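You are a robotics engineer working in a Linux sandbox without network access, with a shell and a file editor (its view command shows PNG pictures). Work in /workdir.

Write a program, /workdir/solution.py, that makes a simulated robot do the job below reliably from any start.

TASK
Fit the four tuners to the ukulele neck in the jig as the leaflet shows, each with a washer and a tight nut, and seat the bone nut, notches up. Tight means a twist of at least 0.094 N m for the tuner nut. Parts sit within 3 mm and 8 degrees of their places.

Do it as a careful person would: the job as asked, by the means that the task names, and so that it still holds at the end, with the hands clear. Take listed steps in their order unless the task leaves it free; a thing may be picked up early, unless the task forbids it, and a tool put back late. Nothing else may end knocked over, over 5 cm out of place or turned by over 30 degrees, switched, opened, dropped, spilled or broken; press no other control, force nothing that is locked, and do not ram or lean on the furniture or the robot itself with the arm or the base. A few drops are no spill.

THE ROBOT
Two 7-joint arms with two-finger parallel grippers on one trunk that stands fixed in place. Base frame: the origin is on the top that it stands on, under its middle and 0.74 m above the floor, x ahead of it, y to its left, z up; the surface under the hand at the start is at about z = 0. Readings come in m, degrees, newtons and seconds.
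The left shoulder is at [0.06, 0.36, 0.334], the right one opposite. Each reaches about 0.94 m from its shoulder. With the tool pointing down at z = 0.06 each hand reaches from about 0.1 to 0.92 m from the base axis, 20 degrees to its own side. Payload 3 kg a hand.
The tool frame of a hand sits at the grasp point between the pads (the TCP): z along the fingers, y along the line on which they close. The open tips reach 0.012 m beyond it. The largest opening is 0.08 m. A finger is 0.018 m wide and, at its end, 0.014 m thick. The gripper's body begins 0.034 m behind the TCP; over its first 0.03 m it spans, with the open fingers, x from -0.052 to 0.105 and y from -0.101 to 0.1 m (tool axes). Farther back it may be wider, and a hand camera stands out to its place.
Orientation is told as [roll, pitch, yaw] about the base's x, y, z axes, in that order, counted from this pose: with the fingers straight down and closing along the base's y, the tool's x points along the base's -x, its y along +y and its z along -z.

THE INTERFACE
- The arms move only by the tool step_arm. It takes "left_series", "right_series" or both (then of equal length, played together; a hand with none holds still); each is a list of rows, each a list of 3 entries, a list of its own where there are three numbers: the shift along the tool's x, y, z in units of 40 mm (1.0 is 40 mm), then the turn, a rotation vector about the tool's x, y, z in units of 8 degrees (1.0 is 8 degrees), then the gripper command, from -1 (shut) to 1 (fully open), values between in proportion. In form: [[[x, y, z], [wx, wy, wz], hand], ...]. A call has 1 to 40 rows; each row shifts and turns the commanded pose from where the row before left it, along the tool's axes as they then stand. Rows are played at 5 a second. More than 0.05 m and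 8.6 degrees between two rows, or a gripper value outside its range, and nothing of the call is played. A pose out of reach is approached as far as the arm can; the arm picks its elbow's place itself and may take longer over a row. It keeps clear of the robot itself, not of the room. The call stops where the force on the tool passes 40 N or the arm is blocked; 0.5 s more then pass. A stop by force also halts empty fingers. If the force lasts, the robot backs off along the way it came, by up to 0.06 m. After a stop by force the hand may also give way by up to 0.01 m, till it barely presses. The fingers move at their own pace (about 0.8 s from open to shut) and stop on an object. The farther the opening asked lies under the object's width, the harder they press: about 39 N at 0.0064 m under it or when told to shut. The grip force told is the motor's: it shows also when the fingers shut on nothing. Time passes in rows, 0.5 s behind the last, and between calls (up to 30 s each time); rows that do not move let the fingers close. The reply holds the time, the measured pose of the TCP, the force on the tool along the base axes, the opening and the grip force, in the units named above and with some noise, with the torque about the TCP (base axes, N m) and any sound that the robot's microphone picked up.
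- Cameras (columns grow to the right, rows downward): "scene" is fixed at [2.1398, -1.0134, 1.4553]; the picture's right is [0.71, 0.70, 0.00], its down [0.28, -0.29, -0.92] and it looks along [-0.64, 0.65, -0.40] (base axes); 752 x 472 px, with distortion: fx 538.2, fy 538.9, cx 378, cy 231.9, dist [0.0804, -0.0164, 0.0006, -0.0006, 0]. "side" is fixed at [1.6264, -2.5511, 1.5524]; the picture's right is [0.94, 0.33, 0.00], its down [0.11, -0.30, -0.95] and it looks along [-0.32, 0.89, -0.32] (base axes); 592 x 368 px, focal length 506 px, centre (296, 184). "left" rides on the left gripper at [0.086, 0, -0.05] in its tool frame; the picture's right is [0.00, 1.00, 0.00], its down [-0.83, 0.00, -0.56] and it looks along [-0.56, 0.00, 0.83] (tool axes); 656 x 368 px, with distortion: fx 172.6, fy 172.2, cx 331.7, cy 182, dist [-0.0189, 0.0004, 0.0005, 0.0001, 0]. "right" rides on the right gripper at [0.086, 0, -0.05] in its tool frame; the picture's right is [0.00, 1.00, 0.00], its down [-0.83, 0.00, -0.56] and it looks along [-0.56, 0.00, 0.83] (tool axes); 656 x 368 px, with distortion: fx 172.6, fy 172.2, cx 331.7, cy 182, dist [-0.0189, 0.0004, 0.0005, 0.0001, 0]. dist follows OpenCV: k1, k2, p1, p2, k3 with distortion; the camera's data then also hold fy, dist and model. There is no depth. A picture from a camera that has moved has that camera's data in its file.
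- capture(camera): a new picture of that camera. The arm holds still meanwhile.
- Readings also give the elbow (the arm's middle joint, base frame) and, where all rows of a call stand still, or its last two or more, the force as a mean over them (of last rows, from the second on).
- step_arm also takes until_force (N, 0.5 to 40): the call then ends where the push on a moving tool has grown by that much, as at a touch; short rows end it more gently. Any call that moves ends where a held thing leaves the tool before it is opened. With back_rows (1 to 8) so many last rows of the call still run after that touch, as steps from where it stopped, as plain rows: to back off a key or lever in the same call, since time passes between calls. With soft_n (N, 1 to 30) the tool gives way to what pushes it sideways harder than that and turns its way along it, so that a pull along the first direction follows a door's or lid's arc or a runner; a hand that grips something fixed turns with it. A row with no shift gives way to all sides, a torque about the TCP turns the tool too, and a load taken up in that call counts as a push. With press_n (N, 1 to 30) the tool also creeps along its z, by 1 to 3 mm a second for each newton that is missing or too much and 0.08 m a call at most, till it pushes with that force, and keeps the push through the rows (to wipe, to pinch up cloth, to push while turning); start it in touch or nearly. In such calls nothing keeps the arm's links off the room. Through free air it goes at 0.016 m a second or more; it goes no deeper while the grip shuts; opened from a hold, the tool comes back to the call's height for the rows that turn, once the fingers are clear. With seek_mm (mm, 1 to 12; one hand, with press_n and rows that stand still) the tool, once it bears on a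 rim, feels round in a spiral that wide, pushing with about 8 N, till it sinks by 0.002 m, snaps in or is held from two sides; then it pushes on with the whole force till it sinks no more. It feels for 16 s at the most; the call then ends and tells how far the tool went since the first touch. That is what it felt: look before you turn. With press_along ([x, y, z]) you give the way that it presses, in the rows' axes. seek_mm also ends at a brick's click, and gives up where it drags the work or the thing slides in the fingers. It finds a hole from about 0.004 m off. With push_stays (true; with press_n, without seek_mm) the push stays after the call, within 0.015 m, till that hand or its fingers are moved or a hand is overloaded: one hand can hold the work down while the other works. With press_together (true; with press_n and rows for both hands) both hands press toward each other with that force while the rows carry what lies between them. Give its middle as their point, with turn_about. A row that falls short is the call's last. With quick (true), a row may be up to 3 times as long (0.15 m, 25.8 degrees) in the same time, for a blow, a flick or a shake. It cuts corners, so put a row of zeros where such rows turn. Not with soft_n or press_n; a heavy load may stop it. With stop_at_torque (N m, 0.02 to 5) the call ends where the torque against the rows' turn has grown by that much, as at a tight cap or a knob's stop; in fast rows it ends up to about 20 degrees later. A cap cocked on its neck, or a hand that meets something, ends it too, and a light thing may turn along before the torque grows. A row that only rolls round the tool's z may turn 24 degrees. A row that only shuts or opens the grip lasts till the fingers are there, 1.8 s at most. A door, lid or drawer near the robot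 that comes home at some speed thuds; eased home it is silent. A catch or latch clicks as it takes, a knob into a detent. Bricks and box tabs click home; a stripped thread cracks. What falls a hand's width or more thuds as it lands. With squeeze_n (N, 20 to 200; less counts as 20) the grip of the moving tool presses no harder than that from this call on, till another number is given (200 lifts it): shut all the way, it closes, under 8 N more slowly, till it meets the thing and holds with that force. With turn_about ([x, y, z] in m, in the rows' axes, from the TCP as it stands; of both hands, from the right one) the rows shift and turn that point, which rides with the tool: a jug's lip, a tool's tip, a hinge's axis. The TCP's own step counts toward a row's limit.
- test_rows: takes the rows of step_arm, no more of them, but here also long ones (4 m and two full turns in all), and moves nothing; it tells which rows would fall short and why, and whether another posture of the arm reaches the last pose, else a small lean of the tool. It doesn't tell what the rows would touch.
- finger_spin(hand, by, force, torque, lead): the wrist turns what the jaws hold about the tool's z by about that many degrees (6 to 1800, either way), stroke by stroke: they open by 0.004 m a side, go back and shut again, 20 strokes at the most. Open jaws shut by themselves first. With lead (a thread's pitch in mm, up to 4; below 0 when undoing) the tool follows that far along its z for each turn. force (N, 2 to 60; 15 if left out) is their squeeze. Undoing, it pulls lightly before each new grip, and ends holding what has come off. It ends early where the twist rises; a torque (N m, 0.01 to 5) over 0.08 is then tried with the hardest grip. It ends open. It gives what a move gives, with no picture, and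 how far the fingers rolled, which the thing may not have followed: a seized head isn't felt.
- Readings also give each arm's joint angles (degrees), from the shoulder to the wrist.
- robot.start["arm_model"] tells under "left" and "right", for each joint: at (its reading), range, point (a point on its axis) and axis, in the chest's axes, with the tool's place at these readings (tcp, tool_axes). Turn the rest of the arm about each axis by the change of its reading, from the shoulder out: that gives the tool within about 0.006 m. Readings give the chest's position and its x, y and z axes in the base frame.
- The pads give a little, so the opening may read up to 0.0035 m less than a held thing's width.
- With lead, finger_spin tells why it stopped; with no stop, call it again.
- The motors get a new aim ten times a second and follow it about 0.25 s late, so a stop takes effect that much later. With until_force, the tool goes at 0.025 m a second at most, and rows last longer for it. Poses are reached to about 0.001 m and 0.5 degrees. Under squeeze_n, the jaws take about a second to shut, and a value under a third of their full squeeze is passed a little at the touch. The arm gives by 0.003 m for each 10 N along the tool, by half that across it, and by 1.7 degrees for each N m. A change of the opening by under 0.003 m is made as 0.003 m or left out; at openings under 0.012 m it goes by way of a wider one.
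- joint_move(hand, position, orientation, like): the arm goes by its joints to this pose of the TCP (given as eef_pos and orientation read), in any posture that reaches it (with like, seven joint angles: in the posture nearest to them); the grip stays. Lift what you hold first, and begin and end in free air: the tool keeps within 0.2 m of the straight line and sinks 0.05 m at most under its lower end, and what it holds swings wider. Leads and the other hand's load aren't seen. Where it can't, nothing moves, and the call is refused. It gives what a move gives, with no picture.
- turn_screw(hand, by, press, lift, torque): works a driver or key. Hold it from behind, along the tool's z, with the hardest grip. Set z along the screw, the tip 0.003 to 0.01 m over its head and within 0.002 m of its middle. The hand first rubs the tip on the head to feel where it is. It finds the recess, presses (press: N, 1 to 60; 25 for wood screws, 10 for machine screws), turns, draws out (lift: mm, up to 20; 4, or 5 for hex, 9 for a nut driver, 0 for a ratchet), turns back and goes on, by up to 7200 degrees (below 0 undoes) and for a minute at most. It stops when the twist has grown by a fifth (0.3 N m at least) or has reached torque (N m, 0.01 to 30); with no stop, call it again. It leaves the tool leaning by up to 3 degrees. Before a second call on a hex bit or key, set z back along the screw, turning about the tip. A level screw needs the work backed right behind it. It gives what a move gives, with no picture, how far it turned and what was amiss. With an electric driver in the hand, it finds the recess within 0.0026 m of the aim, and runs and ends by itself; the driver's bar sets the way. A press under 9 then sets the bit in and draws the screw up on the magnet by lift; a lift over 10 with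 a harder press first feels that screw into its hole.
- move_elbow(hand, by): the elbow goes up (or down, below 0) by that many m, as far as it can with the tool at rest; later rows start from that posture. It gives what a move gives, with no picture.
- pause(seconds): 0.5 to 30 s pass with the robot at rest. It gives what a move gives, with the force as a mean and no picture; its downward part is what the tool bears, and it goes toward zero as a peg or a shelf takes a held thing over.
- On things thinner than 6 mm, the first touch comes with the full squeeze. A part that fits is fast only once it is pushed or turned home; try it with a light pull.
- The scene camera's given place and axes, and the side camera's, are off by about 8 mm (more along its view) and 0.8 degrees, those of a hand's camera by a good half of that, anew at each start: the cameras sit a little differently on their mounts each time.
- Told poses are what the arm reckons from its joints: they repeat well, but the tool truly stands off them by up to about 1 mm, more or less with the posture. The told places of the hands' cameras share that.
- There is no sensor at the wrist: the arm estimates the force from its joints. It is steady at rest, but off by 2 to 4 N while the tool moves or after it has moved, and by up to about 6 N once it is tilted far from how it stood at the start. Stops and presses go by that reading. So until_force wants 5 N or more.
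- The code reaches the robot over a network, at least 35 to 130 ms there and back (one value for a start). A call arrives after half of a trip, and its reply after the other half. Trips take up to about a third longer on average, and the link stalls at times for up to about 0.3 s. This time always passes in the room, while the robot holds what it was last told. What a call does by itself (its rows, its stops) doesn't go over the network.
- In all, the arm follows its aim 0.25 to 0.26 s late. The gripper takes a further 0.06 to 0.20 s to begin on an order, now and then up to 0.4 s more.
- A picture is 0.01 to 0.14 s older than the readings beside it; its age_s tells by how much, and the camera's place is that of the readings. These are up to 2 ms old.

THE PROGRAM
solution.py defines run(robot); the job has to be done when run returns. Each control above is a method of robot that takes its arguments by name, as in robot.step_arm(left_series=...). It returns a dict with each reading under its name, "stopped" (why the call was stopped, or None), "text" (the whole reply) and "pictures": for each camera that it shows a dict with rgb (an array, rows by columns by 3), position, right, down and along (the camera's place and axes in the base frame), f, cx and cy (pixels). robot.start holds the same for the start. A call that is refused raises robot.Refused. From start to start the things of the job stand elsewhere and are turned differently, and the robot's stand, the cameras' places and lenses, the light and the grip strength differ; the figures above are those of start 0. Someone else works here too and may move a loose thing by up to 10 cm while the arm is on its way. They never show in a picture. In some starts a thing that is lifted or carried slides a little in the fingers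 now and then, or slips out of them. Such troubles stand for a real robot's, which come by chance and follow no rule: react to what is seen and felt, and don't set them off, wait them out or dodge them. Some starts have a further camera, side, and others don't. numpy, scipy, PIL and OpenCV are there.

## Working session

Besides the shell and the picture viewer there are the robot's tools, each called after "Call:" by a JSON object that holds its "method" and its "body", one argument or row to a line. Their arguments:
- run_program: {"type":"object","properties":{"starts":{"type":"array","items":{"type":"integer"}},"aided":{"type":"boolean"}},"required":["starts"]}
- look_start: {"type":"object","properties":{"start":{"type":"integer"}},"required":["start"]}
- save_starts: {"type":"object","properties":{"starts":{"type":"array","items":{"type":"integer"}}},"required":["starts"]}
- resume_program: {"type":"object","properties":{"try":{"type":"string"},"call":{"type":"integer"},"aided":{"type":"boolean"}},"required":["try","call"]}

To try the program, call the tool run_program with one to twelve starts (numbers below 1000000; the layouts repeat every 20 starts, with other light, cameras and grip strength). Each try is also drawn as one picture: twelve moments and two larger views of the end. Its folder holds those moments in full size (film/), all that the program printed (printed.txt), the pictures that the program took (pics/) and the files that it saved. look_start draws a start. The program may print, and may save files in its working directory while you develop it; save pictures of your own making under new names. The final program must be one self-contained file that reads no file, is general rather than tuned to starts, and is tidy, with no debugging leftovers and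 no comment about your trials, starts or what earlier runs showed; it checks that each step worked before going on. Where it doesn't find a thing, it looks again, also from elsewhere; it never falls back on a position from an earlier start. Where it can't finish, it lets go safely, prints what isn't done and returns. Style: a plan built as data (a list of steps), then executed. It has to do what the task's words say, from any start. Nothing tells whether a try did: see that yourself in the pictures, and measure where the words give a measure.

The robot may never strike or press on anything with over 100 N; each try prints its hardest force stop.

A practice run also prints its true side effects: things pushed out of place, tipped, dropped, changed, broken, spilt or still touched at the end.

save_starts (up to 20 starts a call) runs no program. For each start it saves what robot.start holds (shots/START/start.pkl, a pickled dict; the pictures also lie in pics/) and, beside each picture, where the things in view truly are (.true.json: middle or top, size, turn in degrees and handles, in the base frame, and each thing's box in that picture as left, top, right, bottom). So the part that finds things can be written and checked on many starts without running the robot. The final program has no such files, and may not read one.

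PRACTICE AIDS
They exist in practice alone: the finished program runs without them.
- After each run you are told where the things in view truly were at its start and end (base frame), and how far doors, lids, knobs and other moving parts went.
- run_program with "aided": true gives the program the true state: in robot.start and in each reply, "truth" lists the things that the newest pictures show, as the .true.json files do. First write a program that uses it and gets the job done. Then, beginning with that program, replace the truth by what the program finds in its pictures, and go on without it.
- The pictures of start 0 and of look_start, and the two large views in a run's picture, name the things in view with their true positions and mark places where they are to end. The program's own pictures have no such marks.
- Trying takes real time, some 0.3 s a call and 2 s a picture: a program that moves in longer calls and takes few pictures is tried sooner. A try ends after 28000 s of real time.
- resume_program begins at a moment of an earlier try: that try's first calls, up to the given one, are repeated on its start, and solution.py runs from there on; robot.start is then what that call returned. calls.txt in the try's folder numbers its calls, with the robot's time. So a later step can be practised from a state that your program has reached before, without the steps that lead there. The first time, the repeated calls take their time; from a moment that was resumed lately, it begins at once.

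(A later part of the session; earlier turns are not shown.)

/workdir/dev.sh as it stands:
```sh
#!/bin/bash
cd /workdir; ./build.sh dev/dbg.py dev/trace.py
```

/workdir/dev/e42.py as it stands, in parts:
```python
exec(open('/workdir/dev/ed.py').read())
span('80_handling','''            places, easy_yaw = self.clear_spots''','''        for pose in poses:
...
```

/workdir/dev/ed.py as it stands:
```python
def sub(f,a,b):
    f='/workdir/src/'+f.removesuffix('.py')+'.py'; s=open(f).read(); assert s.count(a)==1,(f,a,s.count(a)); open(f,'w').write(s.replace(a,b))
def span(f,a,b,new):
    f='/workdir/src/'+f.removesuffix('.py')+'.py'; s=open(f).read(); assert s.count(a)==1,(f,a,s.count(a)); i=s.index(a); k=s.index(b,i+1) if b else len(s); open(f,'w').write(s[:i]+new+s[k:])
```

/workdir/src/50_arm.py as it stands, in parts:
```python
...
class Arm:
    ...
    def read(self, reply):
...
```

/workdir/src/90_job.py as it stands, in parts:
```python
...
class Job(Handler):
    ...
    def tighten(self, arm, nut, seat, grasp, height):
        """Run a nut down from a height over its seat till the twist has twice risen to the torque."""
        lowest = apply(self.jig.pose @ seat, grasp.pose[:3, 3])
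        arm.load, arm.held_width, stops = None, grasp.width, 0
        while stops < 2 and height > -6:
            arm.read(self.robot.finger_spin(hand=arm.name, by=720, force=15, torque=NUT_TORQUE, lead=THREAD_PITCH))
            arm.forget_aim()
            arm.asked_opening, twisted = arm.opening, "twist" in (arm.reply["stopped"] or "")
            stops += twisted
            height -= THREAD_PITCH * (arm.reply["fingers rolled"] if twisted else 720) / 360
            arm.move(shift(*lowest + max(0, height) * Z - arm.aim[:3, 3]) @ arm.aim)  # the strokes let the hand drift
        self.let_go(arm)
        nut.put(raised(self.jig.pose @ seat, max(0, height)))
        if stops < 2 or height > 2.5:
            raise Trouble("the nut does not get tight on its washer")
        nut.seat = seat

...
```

```bash
cd /workdir; grep -l "fingers rolled" runs/*/printed.txt | head; for f in $(grep -l "fingers rolled" runs/*/printed.txt | head -3); do echo == $f; cut -c1-420 $f | head -24; done; for s in 120 148 118; do echo == $s; grep finger_spin runs/044_start$s/moves.txt | head -10 | sed 's/finger_spin//; s/{.*}//; s/ j (.*)//' | cut -c1-150; done
```

```text
runs/023_start6/printed.txt
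runs/024_start6/printed.txt
== runs/023_start6/printed.txt
nut [554.08 318.3   10.  ] yaw 24.9 tilt 0.0 0.514114093114806
grip [554.4 318.5  23.2] F [-2.8  0.3 -1.3] w 12.0 39.2  
  held [ 0.12  0.   13.2 ] [-0.35  0.1  12.68] 0.36 err [ 0.63 -0.44 17.2 ] -95.3
  down [393.8 -66.7  93.5] F [-0.5  1.2  0.9] w 12.0 39.1 stopped in row 10 (left hand): the force on the tool changed 
  err [0.33 0.16 0.8 ] {'stopped': "stopped in row 10 (left hand): the force on the tool changed by as much as was asked; the commanded pose now lies on the row's line, as far along as the tool got", 'time_s': 297.8, "left joints allow a turn about the tool's z of": [210.0, -200.0], 'stopped in row 10 (left hand)': "the force on the tool changed by as much as was asked; the commanded pose now lies on the row's line, 
spin [393.4 -65.1  91. ] F [-0.7  0.8 -1.5] w 20.4 0.0  
{'stopped': None, 'time_s': 337.9, 'fingers rolled': 720.0, 'strokes': 5} [-0.07  1.76 -1.7 ] 84
spin [393.  -65.9  88.6] F [-1.2  1.3 -0.5] w 21.4 0.0  
{'stopped': None, 'time_s': 385.9, 'fingers rolled': 720.0, 'strokes': 5} [-0.47  0.96 -4.1 ] 84
spin [392.8 -66.2  85.9] F [-0.2  1.2 -0.5] w 20.4 0.2  
{'stopped': None, 'time_s': 434.2, 'fingers rolled': 720.0, 'strokes': 5} [-0.67  0.66 -6.8 ] 84
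spin [392.8 -66.5  86.3] F [-1.9  1.   0.3] w 21.4 0.1 the twist at the wrist rose to the torque asked for 
{'stopped': 'the twist at the wrist rose to the torque asked for', 'time_s': 454.9, 'fingers rolled': 11.0, 'strokes': 2} [-0.67  0.36 -6.4 ] -119
== runs/024_start6/printed.txt
[(' tuner', [0.407, -0.065, 0.069], 88.0), ('er nut', [0.393, -0.066, 0.077], -29.0), ('ck jig', [0.373, 0.06, 0.033], 91.0)]
0.13 {'stopped': 'the twist at the wrist rose to the torque asked for', 'time_s': 466.0, 'fingers rolled': 2.0, 'strokes': 2} [392.7 -66.5  86.4] [(' tuner', [0.407, -0.065, 0.069], 88.0), ('er nut', [0.393, -0.066, 0.077], -34.0), ('ck jig', [0.373, 0.06, 0.033], 91.0)]
0.2 {'stopped': 'the twist at the wrist rose to the torque asked for', 'time_s': 478.0, 'fingers rolled': 2.0, 'strokes': 2} [392.5 -66.5  86.4] [(' tuner', [0.407, -0.065, 0.069], 88.0), ('er nut', [0.393, -0.066, 0.077], -42.0), ('ck jig', [0.373, 0.06, 0.033], 91.0)]
0.3 {'stopped': None, 'time_s': 497.3, 'fingers rolled': 180.0, 'strokes': 3} [393.1 -65.8  86.3] [(' tuner', [0.406, -0.065, 0.069], 88.0), ('er nut', [0.393, -0.066, 0.077], -44.0), ('ck jig', [0.373, 0.06, 0.033], 91.0)]
0.45 {'stopped': None, 'time_s': 515.9, 'fingers rolled': 180.0, 'strokes': 3} [393.  -65.9  86.5] [(' tuner', [0.406, -0.065, 0.069], 88.0), ('er nut', [0.393, -0.066, 0.077], -45.0), ('ck jig', [0.373, 0.06, 0.033], 91.0)]
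0.7 {'stopped': None, 'time_s': 534.5, 'fingers rolled': 180.0, 'strokes': 3} [393.2 -65.3  87.1] [(' tuner', [0.406, -0.065, 0.069], 88.0), ('er nut', [0.393, -0.066, 0.077], -45.0), ('ck jig', [0.373, 0.06, 0.033], 91.0)]
1.0 {'stopped': None, 'time_s': 553.2, 'fingers rolled': 180.0, 'strokes': 3} [393.  -65.2  87.6] [(' tuner', [0.406, -0.065, 0.069], 88.0), ('er nut', [0.393, -0.066, 0.077], -45.0), ('ck jig', [0.372, 0.061, 0.033], 91.0)]
== 120
842  left 0  (356.0 -214.2 91.5) (-0.3 0.3 -120.6) F (-0.1 -1.4 0.5) w21.4 
844  left 0  (356.6 -213.9 90.3) (-0.5 -0.1 -121.5) F (-0.2 -0.5 1.0) w21.4 
846  left 0  (356.2 -214.0 88.1) (-0.4 -0.5 -121.6) F (-0.6 -1.1 0.4) w21.4 
848  left 0  (357.5 -213.6 86.9) (-0.2 -0.3 -143.8) F (-0.3 -0.6 0.2) w21.4 the twist at the wrist rose to the torque asked for
850  left 0  (357.3 -214.3 87.0) (0.0 -0.3 149.5) F (-0.4 0.2 -0.3) w20.8 the twist at the wrist rose to the torque asked for
886  left 0  (394.7 -213.5 92.0) (-0.7 0.7 89.3) F (0.1 0.0 0.9) w21.4 
888  left 0  (394.8 -213.8 90.4) (-1.0 0.6 89.0) F (-0.3 -0.6 0.1) w21.4 
890  left 0  (394.5 -213.7 89.2) (-1.0 1.1 89.1) F (-0.8 -0.5 1.1) w21.4 
892  left 0  (395.0 -214.7 87.1) (1.0 -0.4 -114.9) F (0.4 -0.4 0.8) w21.4 the twist at the wrist rose to the torque asked for
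894  left 0  (394.8 -213.9 86.5) (0.3 0.5 173.7) F (-0.5 -0.5 1.1) w20.8 the twist at the wrist rose to the torque asked for
== 148
614  left 0  (394.1 -212.9 91.7) (0.2 -0.3 119.3) F (-0.8 1.0 -1.1) w21.4 
616  left 0  (394.3 -212.8 89.1) (0.3 -0.6 128.6) F (-0.1 -1.5 -2.1) w21.4 
618  left 0  (394.9 -213.5 88.1) (0.6 -0.7 128.2) F (-0.5 -0.5 -3.0) w21.4 
620  left 0  (394.4 -213.3 86.0) (-0.8 0.0 -117.6) F (-0.5 -1.2 -1.8) w21.4 the twist at the wrist rose to the torque asked for
622  left 0  (394.2 -213.4 86.5) (-0.4 -0.5 171.8) F (0.8 -1.0 -1.8) w21.4 the twist at the wrist rose to the torque asked for
655  left 0  (356.1 -213.6 91.2) (-0.5 0.0 -121.9) F (-0.2 0.2 -2.7) w21.4 
657  left 0  (357.0 -213.8 88.6) (-0.8 0.3 -122.4) F (-0.7 -0.7 -1.4) w21.4 
659  left 0  (356.2 -214.0 87.6) (-0.5 -0.4 -122.8) F (-1.4 -1.2 -2.1) w21.4 
661  left 0  (356.5 -213.8 87.3) (-0.5 -0.4 -143.2) F (-1.6 -0.1 -1.8) w21.4 the twist at the wrist rose to the torque asked for
663  left 0  (356.6 -213.7 87.0) (-0.4 -0.3 -149.0) F (0.3 -0.5 -1.9) w20.6 the twist at the wrist rose to the torque asked for
== 118
537  left 0  (356.8 -212.5 91.2) (-0.3 -0.1 -120.5) F (-1.2 -0.6 -0.5) w20.5 
539  left 0  (357.0 -212.2 88.8) (-0.6 0.0 -121.4) F (-0.2 0.0 -1.6) w21.4 
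541  left 0  (356.2 -213.7 86.9) (-1.2 -0.1 -121.3) F (-0.4 -0.8 -0.4) w21.4 
543  left 0  (357.1 -212.5 87.7) (-0.8 -0.3 -144.4) F (0.0 0.3 -0.9) w21.4 the twist at the wrist rose to the torque asked for
545  left 0  (356.9 -213.2 87.5) (-0.2 0.1 -159.5) F (0.5 -0.9 -0.4) w20.8 the twist at the wrist rose to the torque asked for
602  left 0  (394.9 -212.5 91.4) (-0.2 0.3 89.5) F (0.7 -0.6 -1.5) w20.5 
604  left 0  (394.6 -213.3 89.0) (-0.7 0.5 89.4) F (-0.1 -0.6 -0.9) w21.4 
606  left 0  (394.3 -213.2 86.8) (-0.5 1.2 88.9) F (0.0 0.2 -1.6) w21.4 
608  left 0  (394.7 -213.5 86.4) (0.6 -0.6 -134.1) F (-1.1 -0.4 -0.6) w20.5 the twist at the wrist rose to the torque asked for
610  left 0  (394.7 -213.4 87.4) (0.2 -0.9 -138.7) F (1.1 0.6 -0.3) w22.1 the twist at the wrist rose to the torque asked for
```

```bash
cd /workdir; python3 - <<'E'
exec(open('/workdir/dev/ed.py').read())
sub('90_job','by=720, force=15, torque','by=720, force=25, torque')
E
./dev.sh; cat src/70_stock.py
```

```text
2341 solution.py
# ---------------------------------------------------------------- keeping track of things

OVERVIEWS = [(560, -40, 180), (480, -40, 180), (470, -220, 90), (430, -40, 0)]  # tool x, y and yaw
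SURVEY = [(90, 0, 90), (90, 120, 90), (-90, 120, 90), (-90, 0, 90), (0, -60, 0)]  # ahead, outward and yaw
SURVEY_CENTRES = [(70, -350, 10), (70, 350, 10), (70, -110, 10), (70, 110, 10)]  # on the mat
HEAD_MIDDLE = (0, -150, HEAD_TOP)


def over_posts(height, yaws, side=0):
    return [shift(x, y, height) @ turn(Z, yaw) for x, y in POSTS if x * side >= 0 for yaw in yaws]


SEATS = {  # in the jig's frame
    TUNERS[1]: over_posts(POCKET_FLOOR, [0], 1),
    TUNERS[-1]: over_posts(POCKET_FLOOR, [180], -1),
    NECK: [np.eye(4)],
    WASHER: over_posts(HEAD_TOP, range(0, 360, 30)),
    NUT: over_posts(HEAD_TOP + WASHER_HEIGHT, range(0, 360, 30)),
    BONE: [shift(0, SLOT_Y, SLOT_FLOOR) @ turn(Z, yaw) for yaw in (-90, 90)]}


def flat_distance(first, second):
    return np.linalg.norm((np.asarray(first) - second)[:2])


def is_at_jig_height(neck, tolerance):
    """Whether the neck lies level at the height where nothing but the jig holds it."""
    return abs(neck[2, 3]) < tolerance and tilt(neck) < 3


class Stock(Bench):
    """The bench, kept up to date from pictures."""

    def __init__(self, robot):
        super().__init__(robot)
        self.mat = self.leaflet = self.jig = self.neck = None
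        self.calibrated = []
        self.mirages = []  # places where a part was believed to be and was not
        self.losses = []  # kind and place of the parts that were lost, and the arm that had them
        self.fresh_loss = False

    def parts(self, kind):
        return [thing for thing in self.things if thing.kind is kind]

    def fitted(self, kind):
        return [part for part in self.parts(kind) if part.seat is not None]

    def loose(self, kind):
        return [part for part in self.parts(kind) if part.seat is None]

    def missing(self, kind):
        return kind.count - len(self.parts(kind))

    def vacant(self, part):
        """The seats for a part that no other one has taken."""
        taken = [other.seat[:3, 3] for other in self.fitted(part.kind) if other is not part]
        return [seat for seat in SEATS[part.shape] if all(flat_distance(seat[:3, 3], place) > 5 for place in taken)]

    def seat_near(self, part):
        """The vacant seat that a part is in or right above, if any."""
        local, centre = inverse(self.jig.pose) @ part.pose, part.shape.centre
        seats = [seat for seat in self.vacant(part)
                 if flat_distance(apply(seat, centre), apply(local, centre)) < 3 and local[2, 3] > seat[2, 3] - 5]
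        return min(seats, key=lambda seat: gap(seat, local)[1], default=None)

    def seat_of(self, part):
        """The seat in which a part is seen to sit, if any."""
        seat, local = self.seat_near(part), inverse(self.jig.pose) @ part.pose
        if seat is None:
            return None
        distance, angle = gap(seat, local)
        if part.shape is WASHER:  # its post keeps it in place, and its shine blurs its tilt
            return seat if distance < 3 and tilt(local) < 15 else None
        return seat if distance < 2.2 and angle < 7 else None

    def ground(self):
        return Ground([self.mat, self.jig] + [self.neck] * (self.neck.seat is not None))

    def screens(self, place, but=None):
        """The things that may hide a place from a camera."""
        return [thing for thing in self.things
                if thing is not but and (thing.kind is None or flat_distance(thing.centre, place) < 100)]

    def forget(self, part):
        self.things.remove(part)
        self.mirages.append(part.centre)

    def note_loss(self, part, arm=None):
        self.losses.append((part.kind, part.centre, arm))
        self.fresh_loss = True

    def mirages_at(self, place):
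        return sum(flat_distance(place, mirage) < 7 for mirage in self.mirages)

    def move_jig(self, pose):
        self.jig.put(pose)
        for thing in self.things:
            if thing.seat is not None:
                thing.put(pose @ thing.seat)

    # ------------------------------------------------------------ the jig and the neck

    def find_fixtures(self):
        """Find the mat, the leaflet, the jig and the neck from high above."""
        arm, views, tuners = self.call_on(self.right), [], self.fitted(TUNER_KIND)
        for x, y, yaw in OVERVIEWS[:4 if self.things else 3]:  # the last one is close to the leaflet
            self.travel(arm, tool_down((x, y + self.swing, 290), yaw))
            views.append(arm.look())
        mat = self.mat.pose if self.calibrated else find_mat(views)
        leaflet, _ = find_flat(LEAFLET, mat @ shift(-207), (30, 130), 6, views)
        neck, neck_score = find_upright_neck(mat, views)
        if neck_score < 0.4:
            neck, neck_score = find_fallen_neck(mat, self.neck.pose if self.things else mat, views)
        if tuners and is_at_jig_height(neck, 5):
            jig, jig_score = fit(NECK, levelled(neck), views, FLAT), neck_score
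        else:
            jig, jig_score = find_flat(JIG, self.jig.pose if self.calibrated else mat,
                                       (110, 110) if self.swing else (40, 60), 12, views, [Thing(NECK, neck), *tuners])
        if neck_score < 0.35 or jig_score < (0.25 if tuners else 0.4):
            raise Trouble("the jig and the neck were not both found")
        if not self.things:
            self.things = [Thing(shape, mat) for shape in (MAT, LEAFLET, JIG, NECK)]
            self.mat, self.leaflet, self.jig, self.neck = self.things
        for thing, pose in zip(self.things, (mat, leaflet, jig, neck)):
            thing.put(pose)
        self.move_jig(jig)

    def calibrate(self, name):
        """Measure where a camera sits on its hand, from views of the jig all round."""
        arm, views = self.call_on(getattr(self, name)), []
        for yaw, y, height in ((0, -150, 100), (90, -150, 100), (180, -150, 100), (180, 20, 170), (0, 60, 170)):
            views += self.looks(arm, apply(self.jig.pose, (0, y, BLOCK_TOP)), [(30, 0)], height, -yaw * arm.side)
        before = arm.mount
        jig = fit_mount(arm, JIG, self.jig.pose, views, (10, 8, 6) + COARSE, [self.neck])
        if match(JIG, jig, views, [self.neck]) < 0.55:
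            arm.mount = before
            raise Astray(f"the {name} camera's pictures do not agree on the jig")
        self.move_jig(jig)
        self.mat.put(best_fit(MAT, [self.mat.pose, jig], views, (2, 2, 0, 0, 0, 0.5), COARSE[1:], self.things[1:4])[0])
        self.calibrated.append(arm)

    def look_at_head(self, arm, yaw=None):
        return self.looks(arm, apply(self.jig.pose, HEAD_MIDDLE), AROUND, 105, yaw, 3)

    def refit_jig(self, views):
        """Correct the jig's place, by the neck once that is in it; tells whether the pictures show it."""
        frame = self.jig.pose @ shift(*HEAD_MIDDLE)
        shape, hiding = (JIG, self.things[3:]) if self.neck.seat is None else (NECK, self.things[4:])
        hiding = [thing for thing in hiding if thing in self.screens(frame[:3, 3])]
        pose = fit(shape, self.jig.pose, views, (2, 2, 0, 0, 0, 0.3), COARSE, hiding, frame)
        shown = match(shape, pose, views, hiding) > 0.3
        if shown:
            self.move_jig(pose)
        return shown

    def measure_jig(self, arm, yaw=None):
        views = self.look_at_head(arm, yaw)
        if not self.refit_jig(views):
            raise Astray("the jig is not where it was")
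        return views

    def measure_neck(self):
        """Measure from close by how the neck lies."""
        arm, views = self.call_on(self.left), []
        for y, height, count in ((HEAD_MIDDLE[1], 100, 3), (60, 130, 2)):
            place = apply(self.neck.pose, NECK_AXIS + y * Y)
            views += self.looks(arm, place + max(0, HEAD_TOP - place[2]) * Z, AROUND, height, count=count)
        poses = search(NECK, scattered([self.neck.pose], NECK_AXIS, 4000, (5, 8, 5), (2, 8, 2)), views, 2.5, 8, 4)
        pose, score = best_fit(NECK, [self.neck.pose, *poses], views, (3, 3, 3, 2, 2, 1), (6, 5) + COARSE, self.things[4:])
        if score < 0.3:
            raise Astray("the neck is not where it was")
        self.neck.put(pose)
        return views

    # ------------------------------------------------------------ the small parts

    def is_distinct(self, part):
        """Whether a part is not merely another one, seen again."""
        return all(np.linalg.norm(part.centre - other.centre) > 8 for other in self.things[4:]
                   if other is not part and (other.kind is part.kind or other.seat is None))

    def is_new(self, part):
        """Whether a part that was made out in pictures can be one of the missing ones."""
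        return (self.missing(part.kind) > 0 and self.is_distinct(part)
                and (not part.score or all(part.clearance(other) > -1.5 for other in self.things[4:])))

    def is_plain(self, part, views):
        """Whether pictures from afar leave no doubt of a part; stray edges and corners resemble rings."""
        tilted = tilt(part.pose) > 15
        return (part.score > part.kind.sure + 0.1 * tilted and not (tilted and part.shape in (WASHER, NUT))
                and not self.mirages_at(part.centre)
                and (part.kind is not NUT_KIND or tint(NUT_KIND, part.centre, views, self.things[:4]) > 0.07))

    def notice(self, kind, views, centre):
        """Add the missing parts of a kind that the pictures show plainly; gives the doubtful ones, likeliest first."""
        def is_open(spot):
            return (-150 < apply(inverse(self.mat.pose), spot)[0] < 258 and flat_distance(spot, centre) < 330
                    and all(part.shape.distance(apply(inverse(part.pose), [spot]))[0] > 4 for part in self.things[4:]))

        ground, cells, hunches = self.ground(), centre + grid(steps(230, 1.5), steps(230, 1.5))[:, :, 0], []
        pegs = apply(self.mat.pose, outline(PEGS, PEG_SHOULDER + 1)) if kind is WASHER_KIND else []
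        places = sorted(spots(kind, cells, views, ground, self.things[:4]), key=self.mirages_at)
        for candidates, thorough, most in ((pegs, False, 4), (places, False, 10), (places, True, 4)):
            found = [identify(kind, spot, views, ground, self.screens(spot), thorough)
                     for spot in list(filter(is_open, candidates))[:most + self.missing(kind)] if self.missing(kind)]
            for part in sorted(found, key=lambda part: -part.score):
                on_post = kind is NUT_KIND and self.seat_near(part) is not None
                if part.score > 0.75 * kind.sure and self.is_new(part) and not on_post:
                    (self.things if self.is_plain(part, views) else hunches).append(part)
        hunches.sort(key=lambda part: self.mirages_at(part.centre) - part.score)
        mere_spots = [Thing(kind.shapes[0], shift(*spot - kind.anchor), kind) for spot in filter(is_open, places)
                      if kind in (NUT_KIND, BONE_KIND) or self.swing]
        return hunches[:2] + mere_spots[:3]

    def follow_up(self, hunches):
        """Keep those of some doubtful parts that two close looks bear out."""
        refuted = []
        for part in filter(self.is_new, hunches):
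            place = part.centre
            if len(refuted) < 5 and all(flat_distance(place, other) > 7 for other in refuted):
                self.things.append(part)
                arm = self.call_on(self.arms_for(place)[0])
                if not (self.inspect(arm, part) and self.inspect(arm, part, 80)):
                    refuted.append(place)
        self.mirages += refuted

    def survey(self, centre, kinds):
        """Look for missing parts about a place on the mat."""
        centre = apply(self.mat.pose, centre)
        arm, views = self.call_on(self.arms_for(centre)[0]), []
        for ahead, outward, yaw in SURVEY:
            target = np.clip(centre + (ahead, outward * arm.side, 0), (300, -600, 10), (640, 600, 10))
            views += self.looks(arm, target, [(50, 0)], 190, -yaw * arm.side)
        for hunches in [self.notice(kind, views, centre) for kind in kinds if self.missing(kind)]:
            self.follow_up(hunches)

    def search_head(self, kind):
        """Look for a part that has fallen into one of its seats or onto the neck's head."""
        views, hunches = self.measure_jig(self.call_on(self.arms_for(self.jig.centre)[0])), []
        hiding = self.screens(apply(self.jig.pose, HEAD_MIDDLE))
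        for shape in kind.shapes:
            seated = [raised(self.jig.pose @ seat @ turn(Z, yaw), height) for yaw in steps(12, 6)
                      for seat in self.vacant(Thing(shape, self.jig.pose, kind)) for height in np.arange(0, 8, 1.6)]
            options = [(seated, 0.28)] if seated else []
            if shape in (WASHER, NUT):
                places = apply(self.jig.pose, grid(steps(30, 1.5), steps(52, 1.5) - 152, [HEAD_TOP]))
                options.append((spread(kind.flat_turns, places), 0.8 * kind.sure))
            for poses, least in options:
                found = [Thing(shape, pose, kind, match(shape, pose, views, hiding))
                         for pose in search(shape, np.array(poses), views, 1.0, 1, 8)]
                hunches += [part for part in found if part.score > least]
        self.follow_up(sorted(hunches, key=lambda part: -part.score))

    def find_missing(self, kind):
        """Look for the parts of a kind that are not accounted for, first where they were lost."""
        self.losses, self.fresh_loss = [loss for loss in self.losses if self.missing(loss[0])], False
        losses = [loss[1:] for loss in self.losses[::-1] if loss[0] is kind][:2]
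        kinds = sorted(KINDS, key=lambda other: other is not kind)[:4 if self.swing else 1]
        for place, _ in losses:
            near_head = flat_distance(place, apply(self.jig.pose, HEAD_MIDDLE)) < 110
            if self.missing(kind) and near_head and (kind is TUNER_KIND or self.neck.seat is not None):
                self.search_head(kind)
            if self.missing(kind):
                self.survey(apply(inverse(self.mat.pose), place), kinds)
        for arm in {arm.name: arm for _, arm in losses if arm and kind is WASHER_KIND and self.missing(kind)}.values():
            self.tip_out(arm, apply(self.mat.pose, (145, 60 * arm.side, MAT_TOP)))
        for centre in sorted(SURVEY_CENTRES, key=lambda centre: sum(
                flat_distance(apply(self.mat.pose, centre), place) for place, _ in losses)):
            if self.missing(kind):
                self.survey(centre, kinds)

    def least_match(self, part):
        """Less proof is needed of a part at a seat, where it is expected and partly hidden."""
        return part.kind.sure * (1.0 if self.seat_near(part) is None else 0.7)

    def second_look(self, part, views):
        """What the pictures show where a part is believed to be."""
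        spot = apply(part.pose, part.kind.anchor_of(part.shape))
        scene = part.kind, spot, views, self.ground(), self.screens(spot, part)
        found = identify(*scene, False, [part.pose])
        if found.score < self.least_match(part) + 0.1 or tilt(found.pose) > 3:
            found = max(found, identify(*scene, True, [found.pose]), key=lambda option: option.score)
        return found

    def inspect(self, arm, part, swing=0):
        """Look at a part and its neighbours till it is seen where it was last seen; tells whether it is there."""
        for _ in range(3):
            place = part.centre
            try:
                views = self.looks(arm, place, AROUND, 105, tool_yaw(arm.aim) + swing, 3)
            except Trouble:
                self.forget(part)
                raise
            if self.seat_near(part) is not None:
                self.refit_jig(views)
            neighbours = [other for kind in KINDS for other in self.loose(kind)
                          if other is not part and flat_distance(other.centre, place) < 60]
            for other in [part] + neighbours:
                found = self.second_look(other, views)
                if found.score > (self.least_match(found) if other is part else other.score):
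                    other.shape, other.score = found.shape, found.score
                    other.put(found.pose)
                elif other is part or found.score < 0.6 * other.kind.sure:
                    self.forget(other)
            if part in self.things and not self.is_distinct(part):
                self.things.remove(part)
            if part not in self.things or np.linalg.norm(part.centre - place) < 3.5:
                return part in self.things
            swing = 80
        self.forget(part)
        return False

    def locate(self, kind):
        """A loose part of a kind, seen from close by: one that lies on the work, or else one that stands well."""
        for _ in range(4):
            if self.fresh_loss or not self.loose(kind):
                self.find_missing(kind)
            if not self.loose(kind):
                break
            part = min(self.loose(kind), key=lambda part: (
                part.snags + tilt(part.pose) / 60 - part.score - 9 * (part.centre[2] > BLOCK_TOP)))
            if self.inspect(self.call_on(self.arms_for(part.centre)[0]), part):
                return part
            self.note_loss(part)
        self.things = [thing for thing in self.things if thing.kind is None or thing.seat is not None]
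        raise Trouble(f"no loose {kind.name} was found")  # it may have been taken for another part
```

Call:
{"method": "run_program", "body": {
  "starts": [118,120,148,154,156,141],
  "aided": true
}}

```text
start 118: the program ran to its end; ended at 1497 s after 730 calls; force stops 0; side effects: none; picture: runs/045_start118/film.png
truly, at the start (base frame, m): ukulele tuner middle [0.461, -0.431, 0.022], turned 131.0 degrees; ukulele tuner middle [0.516, -0.27, 0.032], turned -89.0 degrees; ukulele tuner middle [0.547, -0.326, 0.032], turned 57.0 degrees; ukulele tuner middle [0.298, -0.442, 0.022], turned 93.0 degrees; ukulele neck middle [0.54, -0.038, 0.038], turned 90.0 degrees; brass tuner washer middle [0.375, 0.218, 0.019], turned 90.0 degrees; white bone nut middle [0.495, 0.315, 0.015], turned 52.0 degrees; tuner nut middle [0.357, 0.214, 0.013], turned 42.0 degrees; tuner nut middle [0.563, 0.285, 0.013], turned -42.0 degrees; tuner nut middle [0.593, 0.233, 0.013], turned 16.0 degrees; maple neck jig middle [0.375, -0.04, 0.033], turned 90.0 degrees; ukulele board middle [0.445, -0.04, 0.024], turned 90.0 degrees; ukulele leaflet middle [0.168, -0.016, 0.133], turned 91.0 degrees
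truly, at the end (base frame, m): ukulele tuner middle [0.409, -0.212, 0.069], turned 88.0 degrees; ukulele tuner middle [0.409, -0.166, 0.069], turned 88.0 degrees; ukulele tuner middle [0.345, -0.165, 0.069], turned 88.0 degrees; ukulele tuner middle [0.344, -0.211, 0.069], turned 90.0 degrees; ukulele neck middle [0.378, -0.038, 0.05], turned 90.0 degrees; brass tuner washer middle [0.358, -0.167, 0.073], turned 79.0 degrees; brass tuner washer middle [0.396, -0.167, 0.073], turned 62.0 degrees; brass tuner washer middle [0.396, -0.213, 0.073], turned 15.0 degrees; brass tuner washer middle [0.358, -0.213, 0.073], turned 77.0 degrees; white bone nut middle [0.378, -0.128, 0.078], turned -90.0 degrees; tuner nut middle [0.396, -0.167, 0.077], turned -87.0 degrees; tuner nut middle [0.396, -0.213, 0.077], turned -86.0 degrees; tuner nut middle [0.358, -0.213, 0.077], turned 126.0 degrees; tuner nut middle [0.358, -0.167, 0.077], turned -57.0 degrees
truly, parts that move: brown carton left bottom flap turns from 90 (shut) to 0 (open) degrees: -1.1 at the start, -1.1 to -1.1 on the way, -1.1 at the end; brown carton right bottom flap turns from 90 (shut) to 0 (open) degrees: 1 at the start, 1 to 1 on the way, 1 at the end
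The tuners, washers, nuts and the bone nut are fitted.

start 120: the program ran to its end; ended at 1653 s after 818 calls; force stops 0; side effects: none; picture: runs/045_start120/film.png
truly, at the start (base frame, m): ukulele tuner middle [0.54, -0.286, 0.032], turned -97.0 degrees; ukulele tuner middle [0.374, -0.408, 0.027], turned 167.0 degrees; ukulele tuner middle [0.327, -0.306, 0.032], turned 10.0 degrees; ukulele tuner middle [0.532, -0.384, 0.032], turned -155.0 degrees; ukulele neck middle [0.54, -0.038, 0.038], turned 90.0 degrees; brass tuner washer middle [0.375, 0.218, 0.019], turned 90.0 degrees; brass tuner washer middle [0.375, 0.264, 0.019], turned 90.0 degrees; brass tuner washer middle [0.329, 0.218, 0.019], turned 90.0 degrees; brass tuner washer middle [0.329, 0.264, 0.019], turned 90.0 degrees; white bone nut middle [0.462, 0.306, 0.015], turned 114.0 degrees; tuner nut middle [0.39, 0.262, 0.013], turned -144.0 degrees; tuner nut middle [0.449, 0.212, 0.013], turned 171.0 degrees; tuner nut middle [0.587, 0.224, 0.013], turned 150.0 degrees; tuner nut middle [0.574, 0.317, 0.013], turned 43.0 degrees; ukulele board middle [0.445, -0.04, 0.024], turned 90.0 degrees; maple neck jig middle [0.375, -0.04, 0.033], turned 90.0 degrees
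truly, at the end (base frame, m): ukulele tuner middle [0.408, -0.166, 0.069], turned 87.0 degrees; ukulele tuner middle [0.408, -0.212, 0.069], turned 87.0 degrees; ukulele tuner middle [0.343, -0.211, 0.069], turned 87.0 degrees; ukulele tuner middle [0.343, -0.165, 0.069], turned 88.0 degrees; ukulele neck middle [0.376, -0.038, 0.05], turned 90.0 degrees; brass tuner washer middle [0.394, -0.167, 0.073], turned 68.0 degrees; brass tuner washer middle [0.356, -0.213, 0.073], turned 26.0 degrees; brass tuner washer middle [0.356, -0.167, 0.073], turned 81.0 degrees; brass tuner washer middle [0.394, -0.213, 0.073], turned 61.0 degrees; white bone nut middle [0.376, -0.129, 0.078], turned -90.0 degrees; tuner nut middle [0.356, -0.213, 0.077], turned -178.0 degrees; tuner nut middle [0.356, -0.167, 0.077], turned 121.0 degrees; tuner nut middle [0.394, -0.167, 0.077], turned 92.0 degrees; tuner nut middle [0.394, -0.213, 0.077], turned -58.0 degrees
truly, parts that move: brown carton right bottom flap turns from 90 (shut) to 0 (open) degrees: 1 at the start, 1 to 1 on the way, 1 at the end; brown carton left bottom flap turns from 90 (shut) to 0 (open) degrees: -1.1 at the start, -1.1 to -1.1 on the way, -1.1 at the end
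put on washer 3: the left arm was stopped on its way
screw on and tighten nut 1: the left arm was stopped on its way
The tuners, washers, nuts and the bone nut are fitted.

start 148: the program ran to its end; ended at 1737 s after 818 calls; force stops 0; side effects: none; picture: runs/045_start148/film.png
truly, at the start (base frame, m): ukulele tuner middle [0.243, -0.321, 0.012], turned -129.0 degrees; ukulele tuner middle [0.404, -0.294, 0.032], turned 75.0 degrees; ukulele tuner middle [0.51, -0.319, 0.032], turned -32.0 degrees; ukulele tuner middle [0.402, -0.426, 0.022], turned -51.0 degrees; ukulele neck middle [0.54, -0.038, 0.038], turned 90.0 degrees; tuner nut middle [0.447, 0.249, 0.013], turned -174.0 degrees; tuner nut middle [0.517, 0.272, 0.013], turned 179.0 degrees; tuner nut middle [0.583, 0.319, 0.013], turned 40.0 degrees; ukulele board middle [0.445, -0.04, 0.024], turned 90.0 degrees; maple neck jig middle [0.375, -0.04, 0.033], turned 90.0 degrees
truly, at the end (base frame, m): ukulele tuner middle [0.409, -0.212, 0.069], turned 88.0 degrees; ukulele tuner middle [0.409, -0.166, 0.069], turned 88.0 degrees; ukulele tuner middle [0.345, -0.165, 0.069], turned 88.0 degrees; ukulele tuner middle [0.345, -0.211, 0.069], turned 88.0 degrees; ukulele neck middle [0.377, -0.038, 0.05], turned 90.0 degrees; brass tuner washer middle [0.358, -0.168, 0.073], turned 50.0 degrees; brass tuner washer middle [0.359, -0.213, 0.073], turned 35.0 degrees; brass tuner washer middle [0.396, -0.168, 0.073], turned 28.0 degrees; brass tuner washer middle [0.396, -0.213, 0.073], turned 79.0 degrees; white bone nut middle [0.378, -0.129, 0.078], turned 90.0 degrees; tuner nut middle [0.358, -0.168, 0.077], turned 149.0 degrees; tuner nut middle [0.358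, -0.214, 0.077], turned 62.0 degrees; tuner nut middle [0.396, -0.168, 0.077], turned -28.0 degrees; tuner nut middle [0.396, -0.213, 0.077], turned -26.0 degrees
truly, parts that move: brown carton left bottom flap turns from 90 (shut) to 0 (open) degrees: -1.1 at the start, -1.1 to -1.1 on the way, -1.1 at the end; brown carton right bottom flap turns from 90 (shut) to 0 (open) degrees: 1 at the start, 1 to 1 on the way, 1 at the end
The tuners, washers, nuts and the bone nut are fitted.

start 154: the program ran to its end; ended at 1586 s after 798 calls; force stops 0; side effects: none; picture: runs/045_start154/film.png
truly, at the start (base frame, m): ukulele tuner middle [0.489, -0.39, 0.007], turned 88.0 degrees; ukulele tuner middle [0.454, -0.235, 0.032], turned -74.0 degrees; ukulele tuner middle [0.564, -0.315, 0.032], turned -116.0 degrees; ukulele tuner middle [0.38, -0.328, 0.032], turned 118.0 degrees; ukulele neck middle [0.59, 0.012, 0.038], turned 90.0 degrees; brass tuner washer middle [0.425, 0.268, 0.019], turned 90.0 degrees; brass tuner washer middle [0.425, 0.314, 0.019], turned 90.0 degrees; brass tuner washer middle [0.379, 0.268, 0.019], turned 90.0 degrees; brass tuner washer middle [0.379, 0.314, 0.019], turned 90.0 degrees; white bone nut middle [0.583, 0.336, 0.015], turned -87.0 degrees; tuner nut middle [0.315, 0.355, 0.003], turned -116.0 degrees; tuner nut middle [0.345, 0.288, 0.013], turned 88.0 degrees; tuner nut middle [0.496, 0.379, 0.003], turned -171.0 degrees; tuner nut middle [0.595, 0.368, 0.013], turned 123.0 degrees; maple neck jig middle [0.425, 0.01, 0.033], turned 90.0 degrees; ukulele board middle [0.495, 0.01, 0.024], turned 90.0 degrees
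truly, at the end (base frame, m): ukulele tuner middle [0.458, -0.162, 0.069], turned 88.0 degrees; ukulele tuner middle [0.458, -0.116, 0.069], turned 87.0 degrees; ukulele tuner middle [0.393, -0.161, 0.069], turned 88.0 degrees; ukulele tuner middle [0.393, -0.115, 0.069], turned 88.0 degrees; ukulele neck middle [0.427, 0.013, 0.05], turned 90.0 degrees; brass tuner washer middle [0.444, -0.117, 0.073], turned 85.0 degrees; brass tuner washer middle [0.444, -0.163, 0.073], turned 27.0 degrees; brass tuner washer middle [0.407, -0.116, 0.073], turned 83.0 degrees; brass tuner washer middle [0.407, -0.162, 0.073], turned 37.0 degrees; white bone nut middle [0.427, -0.078, 0.078], turned 90.0 degrees; tuner nut middle [0.444, -0.163, 0.077], turned 152.0 degrees; tuner nut middle [0.406, -0.117, 0.077], turned 30.0 degrees; tuner nut middle [0.444, -0.117, 0.077], turned 149.0 degrees; tuner nut middle [0.406, -0.163, 0.077], turned 92.0 degrees
truly, parts that move: brown carton left bottom flap turns from 90 (shut) to 0 (open) degrees: -1.1 at the start, -1.1 to -1.1 on the way, -1.1 at the end; brown carton right bottom flap turns from 90 (shut) to 0 (open) degrees: 1 at the start, 1 to 1 on the way, 1 at the end
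The tuners, washers, nuts and the bone nut are fitted.

start 156: the program ran to its end; ended at 2015 s after 1142 calls; force stops 0; side effects: uk jig was pushed out of place; picture: runs/045_start156/film.png
truly, at the start (base frame, m): ukulele tuner middle [0.468, -0.252, 0.032], turned -12.0 degrees; ukulele tuner middle [0.347, -0.377, 0.022], turned 148.0 degrees; ukulele tuner middle [0.4, -0.237, 0.032], turned 119.0 degrees; ukulele tuner middle [0.478, -0.397, 0.012], turned -110.0 degrees; ukulele neck middle [0.572, -0.092, 0.04], turned -91.0 degrees; brass tuner washer middle [0.425, 0.268, 0.019], turned 90.0 degrees; brass tuner washer middle [0.425, 0.314, 0.019], turned 90.0 degrees; brass tuner washer middle [0.379, 0.268, 0.019], turned 90.0 degrees; brass tuner washer middle [0.379, 0.314, 0.019], turned 90.0 degrees; white bone nut middle [0.623, 0.323, 0.015], turned 1.0 degrees; tuner nut middle [0.64, 0.258, 0.013], turned -5.0 degrees; tuner nut middle [0.394, 0.301, 0.013], turned -13.0 degrees; tuner nut middle [0.518, 0.335, 0.013], turned 131.0 degrees; tuner nut middle [0.45, 0.295, 0.013], turned 161.0 degrees; maple neck jig middle [0.425, 0.01, 0.033], turned 90.0 degrees; ukulele board middle [0.495, 0.01, 0.024], turned 90.0 degrees
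truly, at the end (base frame, m): ukulele tuner middle [0.542, -0.203, 0.069], turned 97.0 degrees; ukulele tuner middle [0.55, -0.248, 0.069], turned 98.0 degrees; ukulele tuner middle [0.479, -0.212, 0.069], turned 97.0 degrees; ukulele tuner middle [0.486, -0.258, 0.069], turned 98.0 degrees; ukulele neck middle [0.49, -0.082, 0.05], turned 99.0 degrees; brass tuner washer middle [0.537, -0.252, 0.073], turned 59.0 degrees; brass tuner washer middle [0.5, -0.258, 0.073], turned 19.0 degrees; brass tuner washer middle [0.529, -0.206, 0.073], turned 91.0 degrees; brass tuner washer middle [0.493, -0.213, 0.073], turned 47.0 degrees; white bone nut middle [0.505, -0.172, 0.078], turned -81.0 degrees; tuner nut middle [0.53, -0.206, 0.077], turned -80.0 degrees; tuner nut middle [0.537, -0.252, 0.077], turned -111.0 degrees; tuner nut middle [0.492, -0.213, 0.077], turned 11.0 degrees; tuner nut middle [0.5, -0.258, 0.077], turned 11.0 degrees
truly, parts that move: brown carton left bottom flap turns from 90 (shut) to 0 (open) degrees: -1.1 at the start, -1.1 to -1.1 on the way, -1.1 at the end; brown carton right bottom flap turns from 90 (shut) to 0 (open) degrees: 1 at the start, 1 to 1 on the way, 1 at the end
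put in tuner 3: the part does not go into its place
put in tuner 3: the jig is not where it was
put in tuner 3: the jig and the neck were not both found
put in tuner 3: the jig is not where it was
put in tuner 3: the jig and the neck were not both found
put in tuner 3: the right arm was stopped on its way
put in tuner 3: the right arm was stopped on its way
put in tuner 3: the jig is not where it was
lower the neck over the posts: the jig is not where it was
The tuners, washers, nuts and the bone nut are fitted.

start 141: the program ran to its end; ended at 1761 s after 934 calls; force stops 1, the hardest at 40 N; side effects: none; picture: runs/045_start141/film.png
truly, at the start (base frame, m): ukulele tuner middle [0.474, -0.295, 0.022], turned 32.0 degrees; ukulele tuner middle [0.562, -0.237, 0.032], turned 65.0 degrees; ukulele tuner middle [0.499, -0.192, 0.032], turned -84.0 degrees; ukulele tuner middle [0.33, -0.15, 0.032], turned 108.0 degrees; ukulele neck middle [0.61, 0.012, 0.035], turned -96.0 degrees; brass tuner washer middle [0.425, 0.368, 0.019], turned 90.0 degrees; brass tuner washer middle [0.425, 0.414, 0.019], turned 90.0 degrees; brass tuner washer middle [0.379, 0.368, 0.019], turned 90.0 degrees; brass tuner washer middle [0.379, 0.414, 0.019], turned 90.0 degrees; white bone nut middle [0.541, 0.465, 0.015], turned 145.0 degrees; tuner nut middle [0.557, 0.425, 0.013], turned 172.0 degrees; tuner nut middle [0.577, 0.502, 0.003], turned 18.0 degrees; tuner nut middle [0.447, 0.432, 0.013], turned -110.0 degrees; tuner nut middle [0.637, 0.447, 0.013], turned 27.0 degrees; ukulele board middle [0.495, 0.11, 0.024], turned 90.0 degrees; maple neck jig middle [0.425, 0.11, 0.033], turned 90.0 degrees
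truly, at the end (base frame, m): ukulele tuner middle [0.457, -0.062, 0.069], turned 88.0 degrees; ukulele tuner middle [0.458, -0.017, 0.069], turned 88.0 degrees; ukulele tuner middle [0.393, -0.016, 0.069], turned 88.0 degrees; ukulele tuner middle [0.393, -0.062, 0.069], turned 88.0 degrees; ukulele neck middle [0.425, 0.112, 0.05], turned 90.0 degrees; brass tuner washer middle [0.406, -0.018, 0.073], turned 84.0 degrees; brass tuner washer middle [0.444, -0.017, 0.073], turned -158.0 degrees; brass tuner washer middle [0.406, -0.064, 0.073], turned 84.0 degrees; brass tuner washer middle [0.444, -0.064, 0.073], turned 24.0 degrees; white bone nut middle [0.427, 0.021, 0.078], turned -90.0 degrees; tuner nut middle [0.444, -0.064, 0.077], turned 91.0 degrees; tuner nut middle [0.406, -0.018, 0.077], turned -28.0 degrees; tuner nut middle [0.406, -0.064, 0.077], turned 92.0 degrees; tuner nut middle [0.444, -0.018, 0.077], turned -28.0 degrees
truly, parts that move: brown carton left bottom flap turns from 90 (shut) to 0 (open) degrees: -1.1 at the start, -1.1 to -1.1 on the way, -1.1 at the end; brown carton right bottom flap turns from 90 (shut) to 0 (open) degrees: 1 at the start, 1 to 1 on the way, 1 at the end
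put in tuner 4: the part does not go into its place
put on washer 1: the left arm was stopped on its way
put on washer 1: the jaws did not close on the part
seat the bone nut: the left arm was stopped on its way
seat the bone nut: the bone nut is not seen in its place
The tuners, washers, nuts and the bone nut are fitted.
```

```bash
cd /workdir; for r in runs/045_*; do echo -n "$r: "; grep '   spin' $r/log.txt | awk '{t=($0 ~ /twist/)?"T":""; printf "%s%s ", int($2), t}' | sed 's/720 720 720/3x/g'; echo; done; awk '/== 7 /,/== 9 /' runs/045_start156/log.txt | cut -c1-170 | head -90
```

```text
runs/045_start118: 3x 18T 2T 3x 17T 2T 3x 12T 2T 3x 17T 2T 
runs/045_start120: 3x 27T 2T 3x 17T 2T 3x 12T 2T 3x 38T 2T 
runs/045_start141: 3x 18T 2T 3x 12T 2T 3x 18T 2T 3x 18T 2T 
runs/045_start148: 3x 28T 2T 3x 18T 2T 3x 27T 2T 3x 18T 2T 
runs/045_start154: 3x 17T 2T 3x 17T 2T 3x 12T 2T 3x 12T 2T 
runs/045_start156: 3x 12T 2T 3x 12T 2T 3x 18T 2T 3x 11T 2T 
== 7 put in tuner 3 call 190 real 309
  look 56 tuner (-83.6 -399.1 0.0) y57 t0 s0.56 true+1.6 moved 1.1
  take right tuner False tilt 0 yaw 87 open+14 cost 0 w16.8 miss 
  take right tuner False tilt 0 yaw 72 open+14 cost 0 w16.8 miss 
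  take right tuner False tilt 0 yaw -258 open+14 cost 0 w16.8 miss 
  take right tuner False tilt 0 yaw 57 open+14 cost 0 w16.8 miss 
  take right tuner False tilt 0 yaw -243 open+14 cost 0 w16.8 miss 
  take right tuner False tilt 0 yaw 42 open+14 cost 0 w16.8 miss 
  take right tuner False tilt 0 yaw -228 open+14 cost 0 w16.8 miss 
  take right tuner False tilt 0 yaw 27 open+14 cost 0 w16.8 miss 
  take right tuner False tilt 0 yaw -213 open+14 cost 0 w16.8 miss 
  take right tuner False tilt 0 yaw 12 open+14 cost 0 w16.8 miss 
  take right tuner False tilt 0 yaw -198 open+14 cost 0 w16.8 miss 
  hover 57 m0.52 w173 (-0.4 1.7 0.0)
  take right tuner True tilt 10 yaw 87 open+14 cost 5 w6.7 miss (-0.2 0.0 -0.1)
  hold 58 m0.02 w6.4 true (-0.7 0.6 14.0) 
  jig 58 1 True (0.4 0.0) m0.74
  hold 59 m0.10 w6.4 true (-0.6 0.6 13.9) 
  jig 59 2 True (0.0 0.0) m0.69
   tap (3.6 3.1 15.1)
   tap (1.0 0.3 16.2)
   tap (0.6 0.7 15.5)
   tap (-0.0 1.1 14.6)
   tap (-0.7 -0.9 14.9)
   tap (0.5 -1.3 14.0)
   tap (1.5 0.7 10.4)
   tap (0.6 0.9 8.9)
   tap (0.5 1.7 8.3)
   tap (-1.2 0.7 8.7)
   tap (-0.9 1.5 9.1)
   tap (-0.9 -1.0 9.3)
   tap (0.5 -1.7 8.3)
   tap (0.9 -1.7 8.2)
!! 294 put in tuner 3: the part does not go into its place
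  set aside tuner (-31.2 -432.3 19.0) y60 t0 s0.56 true+84.4
  look 62 tuner (-35.0 -450.3 0.0) y72 t0 s0.00 true+1.1 moved 26.5
  forget tuner (-31.2 -432.3 19.0) y60 t0 s0.56 true+26.1
 survey (-25.5 -420.4 40.2)
  noticed 67 tuner (-35.0 -451.3 0.0) y71 t0 s0.45 true+1.6
  look 70 tuner (-35.7 -450.1 0.0) y72 t0 s0.51 true+1.0 moved 1.5
  hover 71 m0.50 w169 (0.6 2.2 0.0)
  take right tuner True tilt 0 yaw 87 open+14 cost 0 w6.7 miss (0.3 0.0 -0.1)
  jig 72 1 False (0.0 0.0) m-0.03
  hold 73 m0.28 w6.7 true (0.1 -1.1 -0.3) CHANGED (0.2 -1.4 -1.2)(-0.0 -0.0 5.8)
  jig 73 2 False (0.0 0.0) m-0.06
  jig 76 3 False (0.0 0.0) m-0.04
!! 358 put in tuner 3: the jig is not where it was
  set aside tuner (-39.9 -416.7 1.0) y-21 t0 s0.51 true+80.4
!! 379 put in tuner 3: the jig and the neck were not both found
  look 83 tuner (-38.7 -417.1 0.0) y-15 t0 s0.51 true+1.1 moved 2.0
  hover 84 m0.50 w204 (0.6 -0.0 0.0)
  take right tuner True tilt 0 yaw 44 open+14 cost 0 w6.7 miss (-0.5 0.0 -0.0)
  hold 85 m0.27 w6.7 true (1.2 -0.4 -0.5) CHANGED (-0.5 0.3 -0.9)(0.0 0.0 -2.4)
  jig 85 1 False (0.0 0.0) m-0.03
  jig 86 2 False (0.0 0.0) m-0.03
  jig 89 3 False (0.0 0.0) m-0.02
!! 412 put in tuner 3: the jig is not where it was
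  set aside tuner (-26.1 -405.4 1.0) y-102 t0 s0.51 true+80.6
!! 433 put in tuner 3: the jig and the neck were not both found
  look 96 tuner- (58.5 -384.0 11.4) y-163 t90 s0.48 true+1.3 moved 2.4
  hover 97 m0.55 w193 (0.2 -0.7 0.0)
  take right tuner True tilt 20 yaw -253 open+14 cost 43 w6.4 miss (0.0 0.0 -0.3)
   STOP 454 step_arm stopped in row 11 (right hand): the arm was blocked (upper arm on something outside); the commanded pose is no
!! 454 put in tuner 3: the right arm was stopped on its way
   STOP 459 step_arm stopped in row 4 (right hand): the arm was blocked (upper arm on something outside); the commanded pose is now
!! 459 put in tuner 3: the right arm was stopped on its way
  set aside tuner- (90.0 -454.0 3.8) y115 t15 s0.48 true+47.4
  look 100 tuner- (88.8 -454.9 0.0) y112 t0 s0.48 true+1.3 moved 6.0
  look 103 tuner- (88.7 -454.5 0.0) y113 t0 s0.47 true+1.1 moved 0.4
  hover 104 m0.44 w184 (-0.4 -0.3 -0.0)
  take right tuner True tilt 0 yaw 23 open+14 cost 0 w6.7 miss (0.4 0.0 0.4)
  jig 105 1 False (0.0 0.0) m-0.11
  jig 106 2 False (0.0 0.0) m-0.03
  jig 109 3 False (0.0 0.0) m-0.03
!! 508 put in tuner 3: the jig is not where it was
  set aside tuner- (58.8 -428.8 1.1) y-160 t0 s0.47 true+74.3
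 fixtures jig [419.47   1.76   0.  ] yaw -2.4 tilt 0.0 0.60 neck (161.8 -86.0 -9.4) y-179 t5 s0.00 true+1.8 0.66 leaf (223.2 19.5) 0.35
  look 116 tuner (-2.6 -397.7 0.0) y-103 t0 s0.54 true+2.4 moved 1.3
  hover 117 m0.46 w206 (1.0 -0.5 0.0)
  take right tuner True tilt 0 yaw -0 open+14 cost 0 w7.0 miss (0.8 0.0 -0.5)
  hold 118 m0.26 w7.0 true (0.3 0.1 -0.8) CHANGED (0.1 -0.1 -1.1)(0.0 -0.0 0.3)
  jig 118 1 False (0.0 0.0) m0.43
  jig 119 2 True (-0.9 1.5) m0.56
   tap (0.1 -0.1 1.0)
  jig 122 3 True (0.2 0.0) m0.69
  look 122 tuner (19.5 -173.4 48.4) y1 t1 s0.54 true+1.4 moved 0.7
== 8 put in tuner 4 call 566 real 1158
  look 125 tuner- (83.3 -417.6 0.0) y-158 t0 s0.51 true+0.9 moved 1.3
  hover 126 m0.49 w203 (-0.1 0.1 0.0)
  take right tuner True tilt 0 yaw 65 open+14 cost 0 w6.7 miss (-0.5 0.0 0.5)
```

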